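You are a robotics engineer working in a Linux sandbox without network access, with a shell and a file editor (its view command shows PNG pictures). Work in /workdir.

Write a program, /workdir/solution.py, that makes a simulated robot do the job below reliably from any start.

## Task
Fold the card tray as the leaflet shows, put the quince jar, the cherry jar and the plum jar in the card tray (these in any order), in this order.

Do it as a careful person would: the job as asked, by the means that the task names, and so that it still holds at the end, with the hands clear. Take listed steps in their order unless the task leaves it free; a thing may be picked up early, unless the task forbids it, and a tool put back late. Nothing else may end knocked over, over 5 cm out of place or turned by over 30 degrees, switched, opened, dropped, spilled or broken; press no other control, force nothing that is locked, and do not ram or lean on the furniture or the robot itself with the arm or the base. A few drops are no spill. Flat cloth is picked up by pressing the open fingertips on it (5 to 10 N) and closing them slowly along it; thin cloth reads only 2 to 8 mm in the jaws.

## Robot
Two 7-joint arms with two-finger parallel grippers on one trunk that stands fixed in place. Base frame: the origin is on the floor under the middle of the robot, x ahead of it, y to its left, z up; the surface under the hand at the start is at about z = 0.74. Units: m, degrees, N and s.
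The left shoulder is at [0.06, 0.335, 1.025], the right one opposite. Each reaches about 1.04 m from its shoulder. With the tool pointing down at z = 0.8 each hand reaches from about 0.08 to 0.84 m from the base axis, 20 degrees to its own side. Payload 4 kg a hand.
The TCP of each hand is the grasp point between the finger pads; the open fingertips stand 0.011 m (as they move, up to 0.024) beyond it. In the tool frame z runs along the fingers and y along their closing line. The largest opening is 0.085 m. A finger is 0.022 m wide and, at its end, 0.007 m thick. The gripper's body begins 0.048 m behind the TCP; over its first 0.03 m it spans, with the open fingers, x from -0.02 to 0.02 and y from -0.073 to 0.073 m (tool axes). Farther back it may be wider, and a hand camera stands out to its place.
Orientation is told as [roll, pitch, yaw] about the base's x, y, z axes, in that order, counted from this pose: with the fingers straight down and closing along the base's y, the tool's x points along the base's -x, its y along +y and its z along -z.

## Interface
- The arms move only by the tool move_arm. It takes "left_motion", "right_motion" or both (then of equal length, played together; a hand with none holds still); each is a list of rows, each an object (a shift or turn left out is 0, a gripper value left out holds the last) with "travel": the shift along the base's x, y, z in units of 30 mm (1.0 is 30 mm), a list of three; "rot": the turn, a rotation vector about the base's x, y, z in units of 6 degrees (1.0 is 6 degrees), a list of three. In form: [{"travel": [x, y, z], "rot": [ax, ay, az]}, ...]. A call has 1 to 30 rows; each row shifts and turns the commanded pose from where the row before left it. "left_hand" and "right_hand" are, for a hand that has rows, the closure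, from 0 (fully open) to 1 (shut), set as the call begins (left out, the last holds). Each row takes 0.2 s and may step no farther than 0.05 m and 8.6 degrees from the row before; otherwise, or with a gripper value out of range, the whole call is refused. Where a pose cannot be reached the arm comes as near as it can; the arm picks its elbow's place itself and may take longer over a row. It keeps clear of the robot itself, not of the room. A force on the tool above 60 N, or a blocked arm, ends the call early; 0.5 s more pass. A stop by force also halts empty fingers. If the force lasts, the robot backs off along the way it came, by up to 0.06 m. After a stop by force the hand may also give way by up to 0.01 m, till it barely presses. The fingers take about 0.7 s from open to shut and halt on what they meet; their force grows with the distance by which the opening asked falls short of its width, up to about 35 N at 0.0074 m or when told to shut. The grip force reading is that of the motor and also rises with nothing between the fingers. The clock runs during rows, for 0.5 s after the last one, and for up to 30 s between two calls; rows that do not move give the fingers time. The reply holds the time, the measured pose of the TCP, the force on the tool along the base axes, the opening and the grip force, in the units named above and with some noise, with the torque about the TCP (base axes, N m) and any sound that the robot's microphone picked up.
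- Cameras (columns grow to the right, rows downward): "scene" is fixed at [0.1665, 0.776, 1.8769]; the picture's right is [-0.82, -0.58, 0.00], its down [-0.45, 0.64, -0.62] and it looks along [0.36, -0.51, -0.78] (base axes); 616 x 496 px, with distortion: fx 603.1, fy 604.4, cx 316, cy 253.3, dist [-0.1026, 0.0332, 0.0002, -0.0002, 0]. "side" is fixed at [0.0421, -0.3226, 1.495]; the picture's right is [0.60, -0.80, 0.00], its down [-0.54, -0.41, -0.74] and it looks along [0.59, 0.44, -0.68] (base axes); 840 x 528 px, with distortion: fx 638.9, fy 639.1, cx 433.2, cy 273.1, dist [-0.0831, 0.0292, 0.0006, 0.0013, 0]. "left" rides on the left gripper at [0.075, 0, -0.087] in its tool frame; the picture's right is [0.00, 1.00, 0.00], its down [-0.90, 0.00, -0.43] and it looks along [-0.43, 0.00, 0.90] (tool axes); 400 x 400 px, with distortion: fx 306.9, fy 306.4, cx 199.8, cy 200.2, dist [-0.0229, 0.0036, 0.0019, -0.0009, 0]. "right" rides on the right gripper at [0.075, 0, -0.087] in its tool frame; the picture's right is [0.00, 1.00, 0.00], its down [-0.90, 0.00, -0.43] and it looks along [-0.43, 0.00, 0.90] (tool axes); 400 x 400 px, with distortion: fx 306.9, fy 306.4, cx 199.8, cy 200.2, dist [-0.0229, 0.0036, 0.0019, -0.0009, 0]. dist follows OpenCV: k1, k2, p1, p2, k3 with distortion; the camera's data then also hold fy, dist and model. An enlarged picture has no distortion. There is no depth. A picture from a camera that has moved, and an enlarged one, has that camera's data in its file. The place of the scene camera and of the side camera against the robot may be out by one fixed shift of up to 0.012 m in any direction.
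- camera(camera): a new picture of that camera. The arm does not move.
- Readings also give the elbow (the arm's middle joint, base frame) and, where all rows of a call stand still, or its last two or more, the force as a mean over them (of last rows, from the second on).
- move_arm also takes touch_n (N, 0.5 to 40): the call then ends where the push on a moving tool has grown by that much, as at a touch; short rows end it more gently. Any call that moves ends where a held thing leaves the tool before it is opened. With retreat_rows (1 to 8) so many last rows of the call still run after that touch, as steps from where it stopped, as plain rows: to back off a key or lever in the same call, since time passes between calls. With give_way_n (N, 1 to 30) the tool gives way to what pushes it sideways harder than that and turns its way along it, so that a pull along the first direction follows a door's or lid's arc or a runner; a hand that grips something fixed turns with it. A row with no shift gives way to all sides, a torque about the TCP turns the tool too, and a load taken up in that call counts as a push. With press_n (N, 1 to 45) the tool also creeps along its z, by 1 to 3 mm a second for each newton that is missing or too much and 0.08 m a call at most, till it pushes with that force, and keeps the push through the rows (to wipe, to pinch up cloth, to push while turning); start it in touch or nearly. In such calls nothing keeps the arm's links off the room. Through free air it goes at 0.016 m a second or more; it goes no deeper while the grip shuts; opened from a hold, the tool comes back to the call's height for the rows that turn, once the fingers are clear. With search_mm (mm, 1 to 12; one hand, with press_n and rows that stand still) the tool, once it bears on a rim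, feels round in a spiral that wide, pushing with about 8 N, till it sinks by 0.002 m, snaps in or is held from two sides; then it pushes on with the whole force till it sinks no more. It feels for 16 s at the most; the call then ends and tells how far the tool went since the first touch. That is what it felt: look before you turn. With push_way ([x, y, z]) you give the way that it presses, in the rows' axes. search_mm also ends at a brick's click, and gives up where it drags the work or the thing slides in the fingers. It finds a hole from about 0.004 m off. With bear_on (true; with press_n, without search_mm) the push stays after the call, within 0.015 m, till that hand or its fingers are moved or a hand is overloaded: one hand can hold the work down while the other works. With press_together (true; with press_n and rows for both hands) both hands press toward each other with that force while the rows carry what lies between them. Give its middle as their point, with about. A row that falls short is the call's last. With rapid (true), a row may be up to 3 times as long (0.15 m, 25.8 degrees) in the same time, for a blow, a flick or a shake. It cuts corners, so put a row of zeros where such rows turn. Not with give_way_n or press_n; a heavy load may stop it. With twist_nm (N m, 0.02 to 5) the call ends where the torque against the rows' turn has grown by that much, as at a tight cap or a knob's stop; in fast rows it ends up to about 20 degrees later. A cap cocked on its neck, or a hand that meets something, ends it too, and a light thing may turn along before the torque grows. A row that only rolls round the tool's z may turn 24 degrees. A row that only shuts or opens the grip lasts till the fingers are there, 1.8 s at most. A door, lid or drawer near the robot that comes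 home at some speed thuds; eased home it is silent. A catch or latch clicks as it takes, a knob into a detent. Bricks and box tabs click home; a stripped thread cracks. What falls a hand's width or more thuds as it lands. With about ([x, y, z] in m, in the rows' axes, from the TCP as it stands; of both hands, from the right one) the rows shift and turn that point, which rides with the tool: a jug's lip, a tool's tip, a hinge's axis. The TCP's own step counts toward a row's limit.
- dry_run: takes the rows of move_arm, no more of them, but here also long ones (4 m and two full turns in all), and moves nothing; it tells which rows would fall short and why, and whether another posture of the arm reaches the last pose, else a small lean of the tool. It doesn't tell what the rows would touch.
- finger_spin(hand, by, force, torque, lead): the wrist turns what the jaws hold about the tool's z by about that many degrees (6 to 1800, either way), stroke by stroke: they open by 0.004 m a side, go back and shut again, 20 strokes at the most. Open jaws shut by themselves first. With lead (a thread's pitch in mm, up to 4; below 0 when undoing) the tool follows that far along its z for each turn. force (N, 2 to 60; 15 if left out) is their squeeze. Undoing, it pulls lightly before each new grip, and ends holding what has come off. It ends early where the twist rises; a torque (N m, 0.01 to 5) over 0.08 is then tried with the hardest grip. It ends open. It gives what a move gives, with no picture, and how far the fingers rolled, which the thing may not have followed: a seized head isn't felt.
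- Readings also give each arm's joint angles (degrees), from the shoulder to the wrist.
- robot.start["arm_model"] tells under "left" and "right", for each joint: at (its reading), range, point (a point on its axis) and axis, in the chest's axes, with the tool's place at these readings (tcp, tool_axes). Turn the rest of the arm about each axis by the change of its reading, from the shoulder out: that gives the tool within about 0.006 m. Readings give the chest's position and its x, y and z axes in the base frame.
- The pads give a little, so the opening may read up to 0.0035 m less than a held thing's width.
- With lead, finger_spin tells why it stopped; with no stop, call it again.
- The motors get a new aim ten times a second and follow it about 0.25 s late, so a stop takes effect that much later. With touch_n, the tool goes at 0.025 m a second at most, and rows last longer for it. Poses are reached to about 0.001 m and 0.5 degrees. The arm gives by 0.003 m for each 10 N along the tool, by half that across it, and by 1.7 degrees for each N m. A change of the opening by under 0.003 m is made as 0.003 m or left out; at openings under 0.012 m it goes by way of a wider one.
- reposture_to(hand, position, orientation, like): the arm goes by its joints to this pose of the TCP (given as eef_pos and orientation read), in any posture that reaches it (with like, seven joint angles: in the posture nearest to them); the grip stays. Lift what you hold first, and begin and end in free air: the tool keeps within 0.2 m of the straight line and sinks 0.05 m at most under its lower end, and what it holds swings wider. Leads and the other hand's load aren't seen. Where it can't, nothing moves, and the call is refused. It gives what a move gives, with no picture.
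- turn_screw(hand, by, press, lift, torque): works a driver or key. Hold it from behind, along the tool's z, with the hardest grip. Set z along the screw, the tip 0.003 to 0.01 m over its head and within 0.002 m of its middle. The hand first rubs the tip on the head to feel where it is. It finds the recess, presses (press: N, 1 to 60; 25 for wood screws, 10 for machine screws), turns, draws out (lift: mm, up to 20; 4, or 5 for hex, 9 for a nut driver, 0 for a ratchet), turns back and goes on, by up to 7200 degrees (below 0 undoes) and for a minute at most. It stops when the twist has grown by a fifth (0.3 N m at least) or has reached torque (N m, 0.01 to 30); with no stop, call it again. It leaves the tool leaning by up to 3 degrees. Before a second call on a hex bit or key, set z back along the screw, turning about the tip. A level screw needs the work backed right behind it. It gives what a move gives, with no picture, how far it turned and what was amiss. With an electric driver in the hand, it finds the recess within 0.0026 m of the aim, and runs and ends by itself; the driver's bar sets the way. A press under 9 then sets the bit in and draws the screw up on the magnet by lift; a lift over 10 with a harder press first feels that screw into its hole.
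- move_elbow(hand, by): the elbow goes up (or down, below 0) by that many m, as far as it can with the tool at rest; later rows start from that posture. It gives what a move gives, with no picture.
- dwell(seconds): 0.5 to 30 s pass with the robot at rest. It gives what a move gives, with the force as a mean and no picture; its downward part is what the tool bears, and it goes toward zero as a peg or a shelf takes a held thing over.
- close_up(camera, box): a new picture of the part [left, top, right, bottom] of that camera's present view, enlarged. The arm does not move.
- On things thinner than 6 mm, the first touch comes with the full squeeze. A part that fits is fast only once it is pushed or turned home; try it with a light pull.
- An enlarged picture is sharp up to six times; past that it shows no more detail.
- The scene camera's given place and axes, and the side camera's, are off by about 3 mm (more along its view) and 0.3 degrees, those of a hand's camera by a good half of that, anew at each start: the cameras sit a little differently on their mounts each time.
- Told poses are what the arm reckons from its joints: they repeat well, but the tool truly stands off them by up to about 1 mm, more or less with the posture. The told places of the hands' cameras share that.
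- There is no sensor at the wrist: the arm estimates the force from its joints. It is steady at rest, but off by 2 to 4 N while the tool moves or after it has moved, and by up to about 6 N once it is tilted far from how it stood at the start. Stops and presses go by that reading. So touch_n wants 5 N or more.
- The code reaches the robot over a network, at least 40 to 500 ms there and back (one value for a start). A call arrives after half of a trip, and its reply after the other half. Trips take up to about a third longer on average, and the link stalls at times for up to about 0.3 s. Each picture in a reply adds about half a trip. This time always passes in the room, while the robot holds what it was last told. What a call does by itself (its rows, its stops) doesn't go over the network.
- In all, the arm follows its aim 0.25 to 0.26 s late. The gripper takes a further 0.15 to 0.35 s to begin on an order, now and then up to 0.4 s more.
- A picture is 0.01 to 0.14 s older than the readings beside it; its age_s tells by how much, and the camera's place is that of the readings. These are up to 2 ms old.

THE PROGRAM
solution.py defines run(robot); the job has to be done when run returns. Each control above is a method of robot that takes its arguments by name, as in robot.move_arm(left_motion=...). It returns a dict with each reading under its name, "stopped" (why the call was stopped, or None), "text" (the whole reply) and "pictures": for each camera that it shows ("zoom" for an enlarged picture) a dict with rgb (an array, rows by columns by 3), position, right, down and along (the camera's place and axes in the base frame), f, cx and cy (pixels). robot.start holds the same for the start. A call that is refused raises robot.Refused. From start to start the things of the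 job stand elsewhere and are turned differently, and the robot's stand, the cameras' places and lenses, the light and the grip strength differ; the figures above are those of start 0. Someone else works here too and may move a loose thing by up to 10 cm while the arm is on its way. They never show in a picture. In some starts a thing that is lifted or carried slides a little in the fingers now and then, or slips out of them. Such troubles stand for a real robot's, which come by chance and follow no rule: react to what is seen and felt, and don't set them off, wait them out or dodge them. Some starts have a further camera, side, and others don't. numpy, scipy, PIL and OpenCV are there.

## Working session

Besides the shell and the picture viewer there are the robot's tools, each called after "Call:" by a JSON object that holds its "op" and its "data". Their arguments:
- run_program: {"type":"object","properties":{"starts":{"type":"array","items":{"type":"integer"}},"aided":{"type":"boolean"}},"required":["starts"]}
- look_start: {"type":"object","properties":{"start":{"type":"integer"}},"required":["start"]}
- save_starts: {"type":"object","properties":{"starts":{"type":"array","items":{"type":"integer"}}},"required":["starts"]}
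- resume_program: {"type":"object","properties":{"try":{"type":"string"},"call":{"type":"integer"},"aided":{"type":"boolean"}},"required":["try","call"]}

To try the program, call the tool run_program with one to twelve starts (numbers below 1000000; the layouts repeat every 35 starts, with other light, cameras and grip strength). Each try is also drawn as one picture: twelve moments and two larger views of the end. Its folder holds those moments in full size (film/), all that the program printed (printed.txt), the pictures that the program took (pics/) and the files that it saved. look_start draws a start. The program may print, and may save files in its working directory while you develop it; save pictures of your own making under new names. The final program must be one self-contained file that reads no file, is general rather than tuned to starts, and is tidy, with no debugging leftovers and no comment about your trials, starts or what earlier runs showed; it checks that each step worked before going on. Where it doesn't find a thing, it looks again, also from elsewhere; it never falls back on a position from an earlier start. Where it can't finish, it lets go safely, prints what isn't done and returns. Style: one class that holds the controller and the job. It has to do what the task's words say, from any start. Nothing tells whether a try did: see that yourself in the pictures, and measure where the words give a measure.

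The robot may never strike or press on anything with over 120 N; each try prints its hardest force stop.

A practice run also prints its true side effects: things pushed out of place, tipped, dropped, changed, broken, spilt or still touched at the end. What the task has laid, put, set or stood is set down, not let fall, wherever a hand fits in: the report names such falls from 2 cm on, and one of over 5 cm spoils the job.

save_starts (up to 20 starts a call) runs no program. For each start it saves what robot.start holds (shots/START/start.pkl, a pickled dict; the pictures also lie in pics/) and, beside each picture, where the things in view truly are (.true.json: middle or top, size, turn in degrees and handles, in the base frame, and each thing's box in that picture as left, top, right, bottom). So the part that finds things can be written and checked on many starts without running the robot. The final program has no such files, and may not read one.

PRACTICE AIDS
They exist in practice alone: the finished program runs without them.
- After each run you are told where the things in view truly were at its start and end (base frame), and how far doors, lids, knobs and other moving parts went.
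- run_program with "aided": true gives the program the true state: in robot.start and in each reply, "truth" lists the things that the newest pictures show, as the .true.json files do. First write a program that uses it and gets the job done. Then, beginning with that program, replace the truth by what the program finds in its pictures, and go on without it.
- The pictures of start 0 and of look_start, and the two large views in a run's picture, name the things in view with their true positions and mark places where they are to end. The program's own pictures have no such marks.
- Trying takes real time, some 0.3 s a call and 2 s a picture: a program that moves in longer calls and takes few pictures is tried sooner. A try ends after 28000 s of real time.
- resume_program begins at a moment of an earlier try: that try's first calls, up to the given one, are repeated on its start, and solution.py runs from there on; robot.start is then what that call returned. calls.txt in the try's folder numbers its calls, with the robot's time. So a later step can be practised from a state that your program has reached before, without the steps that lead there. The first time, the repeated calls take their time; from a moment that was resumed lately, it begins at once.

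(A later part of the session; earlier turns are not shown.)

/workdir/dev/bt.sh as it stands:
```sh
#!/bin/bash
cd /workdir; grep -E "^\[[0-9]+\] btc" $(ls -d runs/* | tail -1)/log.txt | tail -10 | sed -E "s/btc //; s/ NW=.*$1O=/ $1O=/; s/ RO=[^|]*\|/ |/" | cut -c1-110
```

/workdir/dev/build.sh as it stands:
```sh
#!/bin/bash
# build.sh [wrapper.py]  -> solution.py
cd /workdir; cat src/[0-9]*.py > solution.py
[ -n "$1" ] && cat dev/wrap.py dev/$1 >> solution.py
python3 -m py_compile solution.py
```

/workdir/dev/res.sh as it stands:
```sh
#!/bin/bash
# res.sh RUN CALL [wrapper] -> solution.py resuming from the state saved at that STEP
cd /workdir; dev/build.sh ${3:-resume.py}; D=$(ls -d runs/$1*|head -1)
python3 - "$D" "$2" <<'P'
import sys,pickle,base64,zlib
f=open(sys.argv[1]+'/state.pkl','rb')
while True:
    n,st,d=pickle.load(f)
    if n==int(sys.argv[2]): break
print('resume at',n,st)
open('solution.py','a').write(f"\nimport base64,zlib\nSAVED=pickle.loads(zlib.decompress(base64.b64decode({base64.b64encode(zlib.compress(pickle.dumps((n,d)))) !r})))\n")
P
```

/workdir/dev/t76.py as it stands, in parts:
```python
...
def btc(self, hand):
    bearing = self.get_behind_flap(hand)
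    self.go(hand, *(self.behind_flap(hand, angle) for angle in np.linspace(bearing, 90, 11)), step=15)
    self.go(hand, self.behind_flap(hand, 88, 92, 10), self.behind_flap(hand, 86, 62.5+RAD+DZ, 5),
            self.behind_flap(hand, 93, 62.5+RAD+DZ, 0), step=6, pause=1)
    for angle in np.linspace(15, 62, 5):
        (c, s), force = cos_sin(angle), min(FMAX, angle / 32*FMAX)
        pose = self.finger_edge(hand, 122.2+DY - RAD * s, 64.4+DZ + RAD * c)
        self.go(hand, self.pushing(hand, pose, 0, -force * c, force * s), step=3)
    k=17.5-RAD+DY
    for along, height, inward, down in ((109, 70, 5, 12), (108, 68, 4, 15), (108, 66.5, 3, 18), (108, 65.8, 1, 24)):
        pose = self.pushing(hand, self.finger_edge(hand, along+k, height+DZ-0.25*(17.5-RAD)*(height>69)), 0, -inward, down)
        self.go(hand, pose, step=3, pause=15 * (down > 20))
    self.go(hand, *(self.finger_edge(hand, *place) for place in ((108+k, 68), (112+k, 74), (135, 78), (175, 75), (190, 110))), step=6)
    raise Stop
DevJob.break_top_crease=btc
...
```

```bash
cd /workdir; dev/bt.sh L; sed -i '1s/.*/RAD=14.5; FMAX=10; DZ=1.5; DY=-2.0/' dev/t76.py; dev/res.sh 081_start76 226 t76.py
```

```text
[248] L(-0,124.3,75.4) F(-0,2,2)  LO=90 LT=7 LI=34 |-2,-0,2 a-0 
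[249] L(1,121.1,74.7) F(-0,3,4)  LO=90 LT=10 LI=37 |-2,-2,1 a-1 
[250] L(1,118.2,73.6) F(0,6,8)  LO=90 LT=14 LI=41 |-2,-3,1 a-1 
[251] L(0,116.5,72.3) F(-1,5,11)  LO=90 LT=24 LI=43 |-2,-3,1 a-1 
[252] L(0,114.4,70.1) F(-1,3,12)  LO=90 LT=39 LI=43 |-2,-3,1 a-1 
[253] L(1,114.2,68.5) F(0,-1,14)  LO=89 LT=54 LI=39 |-2,-3,1 a-1 
[254] L(1,114.9,66.3) F(0,-0,15)  LO=88 LT=74 LI=31 |-2,-3,1 a-1 
[255] L(1,115.8,64.4) F(1,0,17)  LO=86 LT=90 LI=27 |-2,-3,1 a-1 
[256] L(1,115.9,64.2) F(0,-2,24)  LO=86 LT=91 LI=22 |-2,-3,1 a-1 
[257] L(-0,197.2,110.3) F(-0,-2,0)  LO=50 LT=52 LI=24 |-2,-3,1 a-1 
resume at 226 roll and lock the left end
```

Call:
{"op": "resume_program", "data": {"try": "081_start76", "call": 226, "aided": true}}

```text
start 76: the program ran to its end; ended at 558 s after 31 calls; force stops 0; side effects: harvest right front ear is still touched; harvest right back ear is still touched; picture: runs/084_start76/film.png
truly, at the start (base frame, m): card tray middle [0.53, -0.079, 0.741], turned -95.0 degrees; quince jar middle [0.368, 0.153, 0.776], turned 95.0 degrees; card tray inside top [0.534, -0.079, 0.743], turned -95.0 degrees; cherry jar middle [0.365, -0.442, 0.776], turned 163.0 degrees; plum jar middle [0.649, -0.503, 0.776], turned -61.0 degrees; card tray left outer wall middle [0.544, 0.075, 0.741], turned to 0.0 degrees (shut 90.0, open 0.0); card tray left wall top middle [0.547, 0.11, 0.741], turned to 0.0 degrees (shut 90.0, open 0.0); card tray right inner wall middle [0.509, -0.302, 0.741], turned to 0.0 degrees (shut 90.0, open 0.0); card tray left back ear middle [0.64, 0.061, 0.741], turned to 0.0 degrees (shut 90.0, open 0.0); card tray left front ear middle [0.447, 0.079, 0.741], turned to 0.0 degrees (shut 90.0, open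 0.0); card tray back wall middle [0.627, -0.088, 0.741], turned to 0.0 degrees (shut 90.0, open 0.0); card tray front wall middle [0.432, -0.07, 0.741], turned to 0.0 degrees (shut 90.0, open 0.0); card tray left inner wall middle [0.55, 0.144, 0.741], turned to 0.0 degrees (shut 90.0, open 0.0); card tray right wall top middle [0.512, -0.268, 0.741], turned to 0.0 degrees (shut 90.0, open 0.0); leaflet middle [0.834, -0.059, 0.873], turned -76.0 degrees; card tray right outer wall middle [0.515, -0.233, 0.741], turned to 0.0 degrees (shut 90.0, open 0.0)
truly, at the end (base frame, m): card tray middle [0.423, 0.07, 0.741], turned -91.0 degrees; quince jar middle [0.513, 0.385, 0.776], turned 94.0 degrees; card tray inside top [0.427, 0.07, 0.743], turned -91.0 degrees; cherry jar middle [0.365, -0.442, 0.776], turned 163.0 degrees; plum jar middle [0.649, -0.503, 0.776], turned -61.0 degrees; card tray right wall top middle [0.418, -0.097, 0.792], turned to 1.4 degrees (shut 90.0, open 0.0); card tray right inner wall middle [0.418, -0.106, 0.824], turned to 26.3 degrees (shut 90.0, open 0.0); card tray right outer wall middle [0.419, -0.074, 0.765], turned to 48.6 degrees (shut 90.0, open 0.0); card tray right back ear middle [0.457, -0.052, 0.772], turned to 88.0 degrees (shut 90.0, open 0.0); card tray right front ear middle [0.382, -0.051, 0.773], turned to 86.2 degrees (shut 90.0, open 0.0); card tray left inner wall middle [0.426, 0.217, 0.823], turned to 27.3 degrees (shut 90.0, open 0.0); card tray left wall top middle [0.427, 0.234, 0.793], turned to 45.2 degrees (shut 90.0, open 0.0); card tray left outer wall middle [0.426, 0.214, 0.766], turned to 50.0 degrees (shut 90.0, open 0.0); card tray left front ear middle [0.388, 0.194, 0.773], turned to 85.1 degrees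 (shut 90.0, open 0.0); card tray left back ear middle [0.463, 0.191, 0.772], turned to 86.4 degrees (shut 90.0, open 0.0); card tray back wall middle [0.49, 0.068, 0.773], turned to 89.1 degrees (shut 90.0, open 0.0)
truly, parts that move: card tray left outer wall turns from 90 (shut) to 0 (open) degrees: 0 at the start, 0 to 90.4 on the way, 50 at the end; card tray left wall top turns from 90 (shut) to 0 (open) degrees: 0 at the start, 0 to 82.6 on the way, 45.2 at the end; card tray right inner wall turns from 90 (shut) to 0 (open) degrees: 0 at the start, 0 to 26.4 on the way, 26.3 at the end; card tray left back ear turns from 90 (shut) to 0 (open) degrees: 0 at the start, 0 to 90.1 on the way, 86.4 at the end; card tray left front ear turns from 90 (shut) to 0 (open) degrees: 0 at the start, 0 to 90.1 on the way, 85.1 at the end; card tray back wall turns from 90 (shut) to 0 (open) degrees: 0 at the start, 0 to 89.1 on the way, 89.1 at the end; card tray front wall turns from 90 (shut) to 0 (open) degrees: 0 at the start, 0 to 87.3 on the way, 87.2 at the end; card tray left inner wall turns from 90 (shut) to 0 (open) degrees: 0 at the start, 0 to 52.2 on the way, 27.3 at the end
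```

```bash
cd /workdir; dev/bt.sh L; sed -i '1s/.*/RAD=14.5; FMAX=10; DZ=0; DY=2.5/' dev/t76.py; dev/res.sh 081_start76 226 t76.py
```

```text
[248] L(0,121.3,80.0) F(0,1,1)  LO=90 LT=6 LI=34 |-2,-0,2 a-1 
[249] L(-0,117.7,78.4) F(-0,3,0)  LO=90 LT=10 LI=38 |-2,-1,1 a-0 
[250] L(-0,115.6,77.6) F(1,5,3)  LO=90 LT=13 LI=43 |-2,-1,1 a-0 
[251] L(-0,113.8,75.6) F(0,4,5)  LO=90 LT=16 LI=49 |-2,-1,1 a-0 
[252] L(-0,112.2,73.3) F(-1,2,8)  LO=90 LT=24 LI=51 |-2,-1,1 a-0 
[253] L(-0,111.4,71.7) F(-2,-2,10)  LO=90 LT=32 LI=52 |-2,-1,1 a-0 
[254] L(-0,111.5,69.6) F(-2,-3,12)  LO=89 LT=42 LI=51 |-2,-1,1 a-0 
[255] L(-0,113.3,66.1) F(1,-2,10)  LO=86 LT=68 LI=41 |-2,-1,1 a-0 
[256] L(-0,114.6,63.8) F(2,-3,14)  LO=84 LT=83 LI=35 |-2,-1,1 a-0 
[257] L(0,196.9,111.2) F(-0,-2,1)  LO=50 LT=45 LI=27 |-2,-1,1 a-0 
resume at 226 roll and lock the left end
```

Call:
{"op": "resume_program", "data": {"try": "081_start76", "call": 226, "aided": true}}

```text
start 76: the program ran to its end; ended at 555 s after 31 calls; force stops 0; side effects: harvest right front ear is still touched; harvest right back ear is still touched; picture: runs/085_start76/film.png
truly, at the start (base frame, m): card tray middle [0.53, -0.079, 0.741], turned -95.0 degrees; quince jar middle [0.368, 0.153, 0.776], turned 95.0 degrees; card tray inside top [0.534, -0.079, 0.743], turned -95.0 degrees; cherry jar middle [0.365, -0.442, 0.776], turned 163.0 degrees; plum jar middle [0.649, -0.503, 0.776], turned -61.0 degrees; card tray left outer wall middle [0.544, 0.075, 0.741], turned to 0.0 degrees (shut 90.0, open 0.0); card tray left wall top middle [0.547, 0.11, 0.741], turned to 0.0 degrees (shut 90.0, open 0.0); card tray right inner wall middle [0.509, -0.302, 0.741], turned to 0.0 degrees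 (shut 90.0, open 0.0); card tray left back ear middle [0.64, 0.061, 0.741], turned to 0.0 degrees (shut 90.0, open 0.0); card tray left front ear middle [0.447, 0.079, 0.741], turned to 0.0 degrees (shut 90.0, open 0.0); card tray back wall middle [0.627, -0.088, 0.741], turned to 0.0 degrees (shut 90.0, open 0.0); card tray front wall middle [0.432, -0.07, 0.741], turned to 0.0 degrees (shut 90.0, open 0.0); card tray left inner wall middle [0.55, 0.144, 0.741], turned to 0.0 degrees (shut 90.0, open 0.0); card tray right wall top middle [0.512, -0.268, 0.741], turned to 0.0 degrees (shut 90.0, open 0.0); leaflet middle [0.834, -0.059, 0.873], turned -76.0 degrees; card tray right outer wall middle [0.515, -0.233, 0.741], turned to 0.0 degrees (shut 90.0, open 0.0)
truly, at the end (base frame, m): card tray middle [0.423, 0.071, 0.741], turned -92.0 degrees; quince jar middle [0.513, 0.385, 0.776], turned 94.0 degrees; card tray inside top [0.427, 0.071, 0.743], turned -92.0 degrees; cherry jar middle [0.365, -0.442, 0.776], turned 163.0 degrees; plum jar middle [0.649, -0.503, 0.776], turned -61.0 degrees; card tray right wall top middle [0.418, -0.096, 0.792], turned to 1.4 degrees (shut 90.0, open 0.0); card tray right inner wall middle [0.418, -0.105, 0.824], turned to 26.3 degrees (shut 90.0, open 0.0); card tray right outer wall middle [0.419, -0.073, 0.765], turned to 48.9 degrees (shut 90.0, open 0.0); card tray right back ear middle [0.457, -0.051, 0.772], turned to 88.8 degrees (shut 90.0, open 0.0); card tray right front ear middle [0.382, -0.049, 0.773], turned to 87.4 degrees (shut 90.0, open 0.0); card tray left inner wall middle [0.427, 0.216, 0.822], turned to 26.7 degrees (shut 90.0, open 0.0); card tray left wall top middle [0.427, 0.234, 0.793], turned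 to 47.0 degrees (shut 90.0, open 0.0); card tray left outer wall middle [0.427, 0.214, 0.766], turned to 50.1 degrees (shut 90.0, open 0.0); card tray left front ear middle [0.388, 0.194, 0.773], turned to 85.2 degrees (shut 90.0, open 0.0); card tray left back ear middle [0.463, 0.192, 0.772], turned to 86.2 degrees (shut 90.0, open 0.0); card tray back wall middle [0.49, 0.069, 0.773], turned to 88.9 degrees (shut 90.0, open 0.0)
truly, parts that move: card tray left outer wall turns from 90 (shut) to 0 (open) degrees: 0 at the start, 0 to 90.4 on the way, 50.1 at the end; card tray left wall top turns from 90 (shut) to 0 (open) degrees: 0 at the start, 0 to 85.4 on the way, 47 at the end; card tray right inner wall turns from 90 (shut) to 0 (open) degrees: 0 at the start, 0 to 26.4 on the way, 26.3 at the end; card tray left back ear turns from 90 (shut) to 0 (open) degrees: 0 at the start, 0 to 90.1 on the way, 86.2 at the end; card tray left front ear turns from 90 (shut) to 0 (open) degrees: 0 at the start, 0 to 90.1 on the way, 85.2 at the end; card tray back wall turns from 90 (shut) to 0 (open) degrees: 0 at the start, 0 to 89 on the way, 88.9 at the end; card tray front wall turns from 90 (shut) to 0 (open) degrees: 0 at the start, 0 to 87.6 on the way, 87.6 at the end; card tray left inner wall turns from 90 (shut) to 0 (open) degrees: 0 at the start, 0 to 50.8 on the way, 26.7 at the end
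```

```bash
cd /workdir; dev/bt.sh L
```

```text
[248] L(-0,125.5,78.8) F(-1,-1,0)  LO=90 LT=3 LI=30 |-2,-0,2 a-1 
[249] L(0,121.8,77.3) F(-0,1,2)  LO=90 LT=8 LI=37 |-2,-0,1 a-1 
[250] L(0,120.0,76.2) F(-0,3,5)  LO=90 LT=11 LI=39 |-2,-0,1 a-1 
[251] L(0,118.1,74.5) F(-1,3,7)  LO=90 LT=15 LI=46 |-2,-0,1 a-1 
[252] L(0,116.6,73.3) F(-1,1,10)  LO=90 LT=21 LI=49 |-2,-0,1 a-1 
[253] L(0,116.2,72.2) F(-1,-2,13)  LO=90 LT=25 LI=51 |-2,-0,1 a-1 
[254] L(0,116.3,69.4) F(-1,-2,14)  LO=88 LT=46 LI=46 |-2,-0,1 a-1 
[255] L(0,117.9,66.3) F(-1,-2,12)  LO=85 LT=73 LI=34 |-2,-0,1 a-1 
[256] L(0,119.5,64.6) F(0,-2,17)  LO=83 LT=85 LI=27 |-2,-0,1 a-1 
[257] L(-0,196.3,111.3) F(-1,-1,0)  LO=50 LT=47 LI=27 |-2,-0,1 a-1 
```

```bash
cd /workdir; sed -i '1s/.*/RAD=14.5; FMAX=10; DZ=-5; DY=0/; s/^    raise Stop/    self.state.update({("outer", hand): 50.0, ("top", hand): 55.0, ("inner", hand): 27.0}); self.look(hand, {("outer", hand): (20, 80), ("inner", hand): (0, 80)}); self.roll_end(hand); raise Stop/' dev/t76.py; dev/res.sh 081_start76 226 t76.py
```

```text
resume at 226 roll and lock the left end
```

Call:
{"op": "resume_program", "data": {"try": "081_start76", "call": 226, "aided": true}}

```text
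start 76: the program ran to its end; ended at 604 s after 58 calls; force stops 0; side effects: harvest right front ear is still touched; harvest right back ear is still touched; picture: runs/086_start76/film.png
truly, at the start (base frame, m): card tray middle [0.53, -0.079, 0.741], turned -95.0 degrees; quince jar middle [0.368, 0.153, 0.776], turned 95.0 degrees; card tray inside top [0.534, -0.079, 0.743], turned -95.0 degrees; cherry jar middle [0.365, -0.442, 0.776], turned 163.0 degrees; plum jar middle [0.649, -0.503, 0.776], turned -61.0 degrees; card tray left outer wall middle [0.544, 0.075, 0.741], turned to 0.0 degrees (shut 90.0, open 0.0); card tray left wall top middle [0.547, 0.11, 0.741], turned to 0.0 degrees (shut 90.0, open 0.0); card tray right inner wall middle [0.509, -0.302, 0.741], turned to 0.0 degrees (shut 90.0, open 0.0); card tray left back ear middle [0.64, 0.061, 0.741], turned to 0.0 degrees (shut 90.0, open 0.0); card tray left front ear middle [0.447, 0.079, 0.741], turned to 0.0 degrees (shut 90.0, open 0.0); card tray back wall middle [0.627, -0.088, 0.741], turned to 0.0 degrees (shut 90.0, open 0.0); card tray front wall middle [0.432, -0.07, 0.741], turned to 0.0 degrees (shut 90.0, open 0.0); card tray left inner wall middle [0.55, 0.144, 0.741], turned to 0.0 degrees (shut 90.0, open 0.0); card tray right wall top middle [0.512, -0.268, 0.741], turned to 0.0 degrees (shut 90.0, open 0.0); leaflet middle [0.834, -0.059, 0.873], turned -76.0 degrees; card tray right outer wall middle [0.515, -0.233, 0.741], turned to 0.0 degrees (shut 90.0, open 0.0)
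truly, at the end (base frame, m): card tray middle [0.423, 0.066, 0.742], turned -91.0 degrees; quince jar middle [0.513, 0.385, 0.776], turned 94.0 degrees; card tray inside top [0.427, 0.065, 0.743], turned -91.0 degrees; cherry jar middle [0.365, -0.442, 0.776], turned 163.0 degrees; plum jar middle [0.649, -0.503, 0.776], turned -61.0 degrees; card tray right front ear middle [0.383, -0.056, 0.773], turned to 84.4 degrees (shut 90.0, open 0.0); card tray right back ear middle [0.457, -0.058, 0.772], turned to 85.5 degrees (shut 90.0, open 0.0); card tray right outer wall middle [0.42, -0.082, 0.762], turned to 41.0 degrees (shut 90.0, open 0.0); card tray right wall top middle [0.419, -0.108, 0.785], turned to 1.2 degrees (shut 90.0, open 0.0); card tray right inner wall middle [0.419, -0.122, 0.816], turned to 26.1 degrees (shut 90.0, open 0.0); card tray front wall middle [0.356, 0.067, 0.773], turned to 88.3 degrees (shut 90.0, open 0.0); card tray back wall middle [0.49, 0.064, 0.773], turned to 89.3 degrees (shut 90.0, open 0.0); card tray left inner wall middle [0.426, 0.182, 0.775], turned to 99.1 degrees (shut 90.0, open 0.0); card tray left wall top middle [0.426, 0.186, 0.805], turned to 80.2 degrees (shut 90.0, open 0.0); card tray left front ear middle [0.389, 0.187, 0.773], turned to 89.6 degrees (shut 90.0, open 0.0); card tray left back ear middle [0.463, 0.185, 0.772], turned to 89.6 degrees (shut 90.0, open 0.0)
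truly, parts that move: card tray left outer wall turns from 90 (shut) to 0 (open) degrees: 0 at the start, 0 to 90.5 on the way, 89.6 at the end; card tray left wall top turns from 90 (shut) to 0 (open) degrees: 0 at the start, 0 to 98.7 on the way, 80.2 at the end; card tray right inner wall turns from 90 (shut) to 0 (open) degrees: 0 at the start, 0 to 26.4 on the way, 26.1 at the end; card tray left back ear turns from 90 (shut) to 0 (open) degrees: 0 at the start, 0 to 90.1 on the way, 89.6 at the end; card tray left front ear turns from 90 (shut) to 0 (open) degrees: 0 at the start, 0 to 90.1 on the way, 89.6 at the end; card tray back wall turns from 90 (shut) to 0 (open) degrees: 0 at the start, 0 to 89.5 on the way, 89.3 at the end; card tray front wall turns from 90 (shut) to 0 (open) degrees: 0 at the start, 0 to 88.3 on the way, 88.3 at the end; card tray left inner wall turns from 90 (shut) to 0 (open) degrees: 0 at the start, 0 to 108.9 on the way, 99.1 at the end
```

```bash
cd /workdir; dev/bt.sh L; grep -E "^FIT|roll_end" $(ls -d runs/* | tail -1)/log.txt | tail -21 | sed -E 's/ NW=[^|]*LO=/ LO=/; s/ RO=[^|]*\|/ |/' | cut -c1-130
```

```text
[248] L(0,124.5,73.5) F(0,3,3)  LO=90 LT=8 LI=36 |-2,-1,1 a-1 
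[249] L(1,120.7,73.4) F(0,4,5)  LO=90 LT=11 LI=38 |-2,-3,1 a-1 
[250] L(1,119.2,72.3) F(-0,7,10)  LO=90 LT=15 LI=40 |-2,-3,1 a-1 
[251] L(1,117.1,70.9) F(-1,5,12)  LO=90 LT=28 LI=40 |-2,-3,1 a-1 
[252] L(1,114.4,68.8) F(-1,1,13)  LO=90 LT=53 LI=37 |-2,-3,1 a-1 
[253] L(1,114.0,66.7) F(-1,-3,15)  LO=90 LT=67 LI=32 |-2,-3,1 a-1 
[254] L(1,114.7,65.1) F(-1,-2,18)  LO=88 LT=85 LI=27 |-2,-3,1 a-1 
[255] L(1,114.8,63.8) F(-1,-3,20)  LO=88 LT=98 LI=26 |-2,-3,1 a-1 
[256] L(1,114.8,63.7) F(-1,-5,28)  LO=88 LT=98 LI=25 |-2,-3,1 a-1 
[257] L(0,197.2,110.5) F(-1,-1,1)  LO=50 LT=56 LI=25 |-2,-3,1 a-1 
FIT True mis0.0039 0.5s [424.8  71.6  -1.7] err(1.8,0.6,0.3) LO=49 LI=28 RO=51 RI=24
FIT True mis0.0055 2.1s [425.3  70.9  -1. ] err(2.3,-0.1,1.0) LO=40 LI=29/26 RO=51 RI=24
FIT True mis0.0060 3.7s [426.3  67.   -0.8] err(3.3,-1.0,1.2) LO=49 LT=59/56 LI=23/25 RO=51 RI=24
[263] roll_end L(0,181.5,108.4) F(0,-3,1) w54  LO=49.0 LT=56.0 LI=25.3 |-3,1,1 a-1 
[264] roll_end L(-0,95.5,46.0) F(-1,0,2) w55  LO=90.4 LT=79.1 LI=34.5 |-3,-2,1 a-1 
[265] roll_end L(0,97.4,30.0) F(1,-1,2) w51  LO=89.9 LT=90.6 LI=38.9 |-3,-2,1 a-1 
[266] roll_end L(0,100.1,22.7) F(0,-2,2) w45  LO=90.1 LT=96.8 LI=41.6 |-3,-2,1 a-1 
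[267] roll_end L(0,103.8,15.3) F(-1,-2,1) w38  LO=89.6 LT=98.5 LI=50.1 |-3,-2,1 a-1 
[268] roll_end L(0,109.9,11.5) F(-3,-1,6) w31  LO=90.0 LT=98.7 LI=61.0 |-3,-2,1 a-1 
[269] roll_end L(1,111.1,11.4) F(-1,-3,7) w26  LO=90.4 LT=86.2 LI=77.5 |-3,-2,1 a-1 
[270] roll_end L(1,113.5,11.9) F(-1,-3,7) w22  LO=90.4 LT=76.9 LI=91.5 |-3,-2,1 a-1 
[271] roll_end L(1,116.5,11.5) F(-1,-4,6) w18  LO=90.4 LT=70.7 LI=102.4 |-2,-1,1 a-1 
[272] roll_end L(1,118.6,11.5) F(-2,-4,7) w13  LO=90.3 LT=69.0 LI=108.9 |-3,-1,1 a-0 
[273] roll_end L(1,119.4,11.1) F(-0,-5,6) w11  LO=90.4 LT=71.8 LI=108.3 |-3,-1,1 a-0 
[274] roll_end L(-1,120.5,8.6) F(-1,-2,-0) w14  LO=89.7 LT=78.9 LI=100.7 |-3,-1,2 a-0 
[275] roll_end L(-0,117.6,9.2) F(-0,-1,-1) w26  LO=89.6 LT=79.2 LI=100.0 |-3,-1,2 a-0 
[276] roll_end L(-0,109.8,12.4) F(0,0,-1) w50  LO=89.6 LT=79.4 LI=99.8 |-3,-1,2 a-0 
[277] roll_end L(-0,105.0,15.7) F(0,-0,1) w66  LO=89.6 LT=79.5 LI=99.7 |-3,-1,2 a-0 
[278] roll_end L(0,100.3,22.0) F(0,-1,0) w82  LO=89.6 LT=79.7 LI=99.6 |-3,-1,2 a-0 
[279] roll_end L(-0,100.8,150.2) F(0,-1,0) w82  LO=89.6 LT=79.8 LI=99.4 |-3,-1,2 a-0 
FIT True mis0.0034 3.1s [427.3  65.8  -0.9] err(4.3,-0.2,0.1) LO=91 LT=95/80 LI=91/99 RO=51/41 RI=24
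```

```bash
cd /workdir; wc -l src/*.py; grep -n "def break_top_crease" -A70 src/40_fold.py; cat dev/t76.py
```

```text
   87 src/00_head.py
  134 src/20_arms.py
  445 src/30_vision.py
  285 src/40_fold.py
  283 src/50_jars.py
  141 src/60_job.py
 1375 total
243:    def break_top_crease(self, hand):
244-        """Stand the flap up against the ears and bend its narrow top strip over them."""
245-        bearing = self.get_behind_flap(hand)
246-        self.go(hand, *(self.behind_flap(hand, angle) for angle in np.linspace(bearing, 90, 11)), step=15)
247-        self.go(hand, self.behind_flap(hand, 88, 92, 10), self.behind_flap(hand, 86, 80, 5),
248-                self.behind_flap(hand, 93, 80, 0), step=6, pause=1)
249-        for angle in np.linspace(15, 62, 5):
250-            (c, s), force = cos_sin(angle), min(8, angle / 4)
251-            pose = self.finger_edge(hand, 122.2 - 17.5 * s, 64.4 + 17.5 * c)
252-            self.go(hand, self.pushing(hand, pose, 0, -force * c, force * s), step=3)
253-        for along, height, inward, down in ((109, 70, 5, 12), (108, 68, 4, 15), (108, 66.5, 3, 18), (108, 65.8, 1, 24)):
254-            pose = self.pushing(hand, self.finger_edge(hand, along, height), 0, -inward, down)
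255-            self.go(hand, pose, step=3, pause=15 * (down > 20))
256-        self.go(hand, *(self.finger_edge(hand, *place) for place in ((108, 68), (112, 74), (135, 78), (175, 75), (190, 110))),
257-                step=6)
258-        self.state.update({("outer", hand): 50.0, ("top", hand): 55.0, ("inner", hand): 27.0})
259-        self.look(hand, {("outer", hand): (20, 80), ("inner", hand): (0, 80)})
260-
261-    def roll_end(self, hand):
262-        """Take the flap between the fingers and pinch it shut low down, so that its tabs reach their slots.
263-
264-        The outer pad goes a little past the wall's place, which is sure to bring the wall home against the ears.
265-        True if the end is then seen to stay shut.
266-        """
267-        def outer_pad(along, height, lean=0.0, width=54.0):
268-            return self.tool(hand, 0, along, height, lean, width=width, offset=width / 2)
269-
270-        self.go(hand, outer_pad(205, 150, 30), outer_pad(205, 95, 30), width=54, pause=2)
271-        sweep = (182, 68, 30), (168, 48, 30), (152, 51, 30), (138, 53, 30), (123, 54, 30), (121.5, 51, 20), (121.5, 45, 0)
272-        self.go(hand, *(outer_pad(*place) for place in sweep), step=8)
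273-        for width, height in ((51, 30), (45, 22), (38, 15), (30, 10), (24, 9), (19, 9), (15, 9), (11, 9), (8, 9)):
274-            lean = -4 * (width < 35)
275-            self.go(hand, outer_pad(122.5 - 38 * cos_sin(lean)[1], height, lean, width), width=width, step=3, pause=2)
276-        for width, height in ((14, 9), (26, 9), (50, 12), (66, 16), (82, 22)):
277-            self.go(hand, outer_pad(124.5 + 0.2 * width, height, 0, width), width=width, pause=2)
278-        self.go(hand, outer_pad(141, 150, 0, 82), step=15)
279-        self.look(hand, {("outer", hand): (30, 90)})
280-        return self.state["outer", hand] > 84 and self.state["top", hand] + self.state["inner", hand] > 150
281-
282-    def press_end(self, hand):
283-        """Press on a rolled end, which drives its tabs home, and keep holding the tray there."""
284-        self.hold(hand, 0, 119, 0, height=66, force=28)
285-
RAD=14.5; FMAX=10; DZ=-5; DY=0
class Stop(Exception): pass
def btc(self, hand):
    bearing = self.get_behind_flap(hand)
    self.go(hand, *(self.behind_flap(hand, angle) for angle in np.linspace(bearing, 90, 11)), step=15)
    self.go(hand, self.behind_flap(hand, 88, 92, 10), self.behind_flap(hand, 86, 62.5+RAD+DZ, 5),
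            self.behind_flap(hand, 93, 62.5+RAD+DZ, 0), step=6, pause=1)
    for angle in np.linspace(15, 62, 5):
        (c, s), force = cos_sin(angle), min(FMAX, angle / 32*FMAX)
        pose = self.finger_edge(hand, 122.2+DY - RAD * s, 64.4+DZ + RAD * c)
        self.go(hand, self.pushing(hand, pose, 0, -force * c, force * s), step=3)
    k=17.5-RAD+DY
    for along, height, inward, down in ((109, 70, 5, 12), (108, 68, 4, 15), (108, 66.5, 3, 18), (108, 65.8, 1, 24)):
        pose = self.pushing(hand, self.finger_edge(hand, along+k, height+DZ-0.25*(17.5-RAD)*(height>69)), 0, -inward, down)
        self.go(hand, pose, step=3, pause=15 * (down > 20))
    self.go(hand, *(self.finger_edge(hand, *place) for place in ((108+k, 68), (112+k, 74), (135, 78), (175, 75), (190, 110))), step=6)
    self.state.update({("outer", hand): 50.0, ("top", hand): 55.0, ("inner", hand): 27.0}); self.look(hand, {("outer", hand): (20, 80), ("inner", hand): (0, 80)}); self.roll_end(hand); raise Stop
DevJob.break_top_crease=btc
def run(robot):
    j=resumed(robot)
    try: j.run()
    except Stop: pass
```

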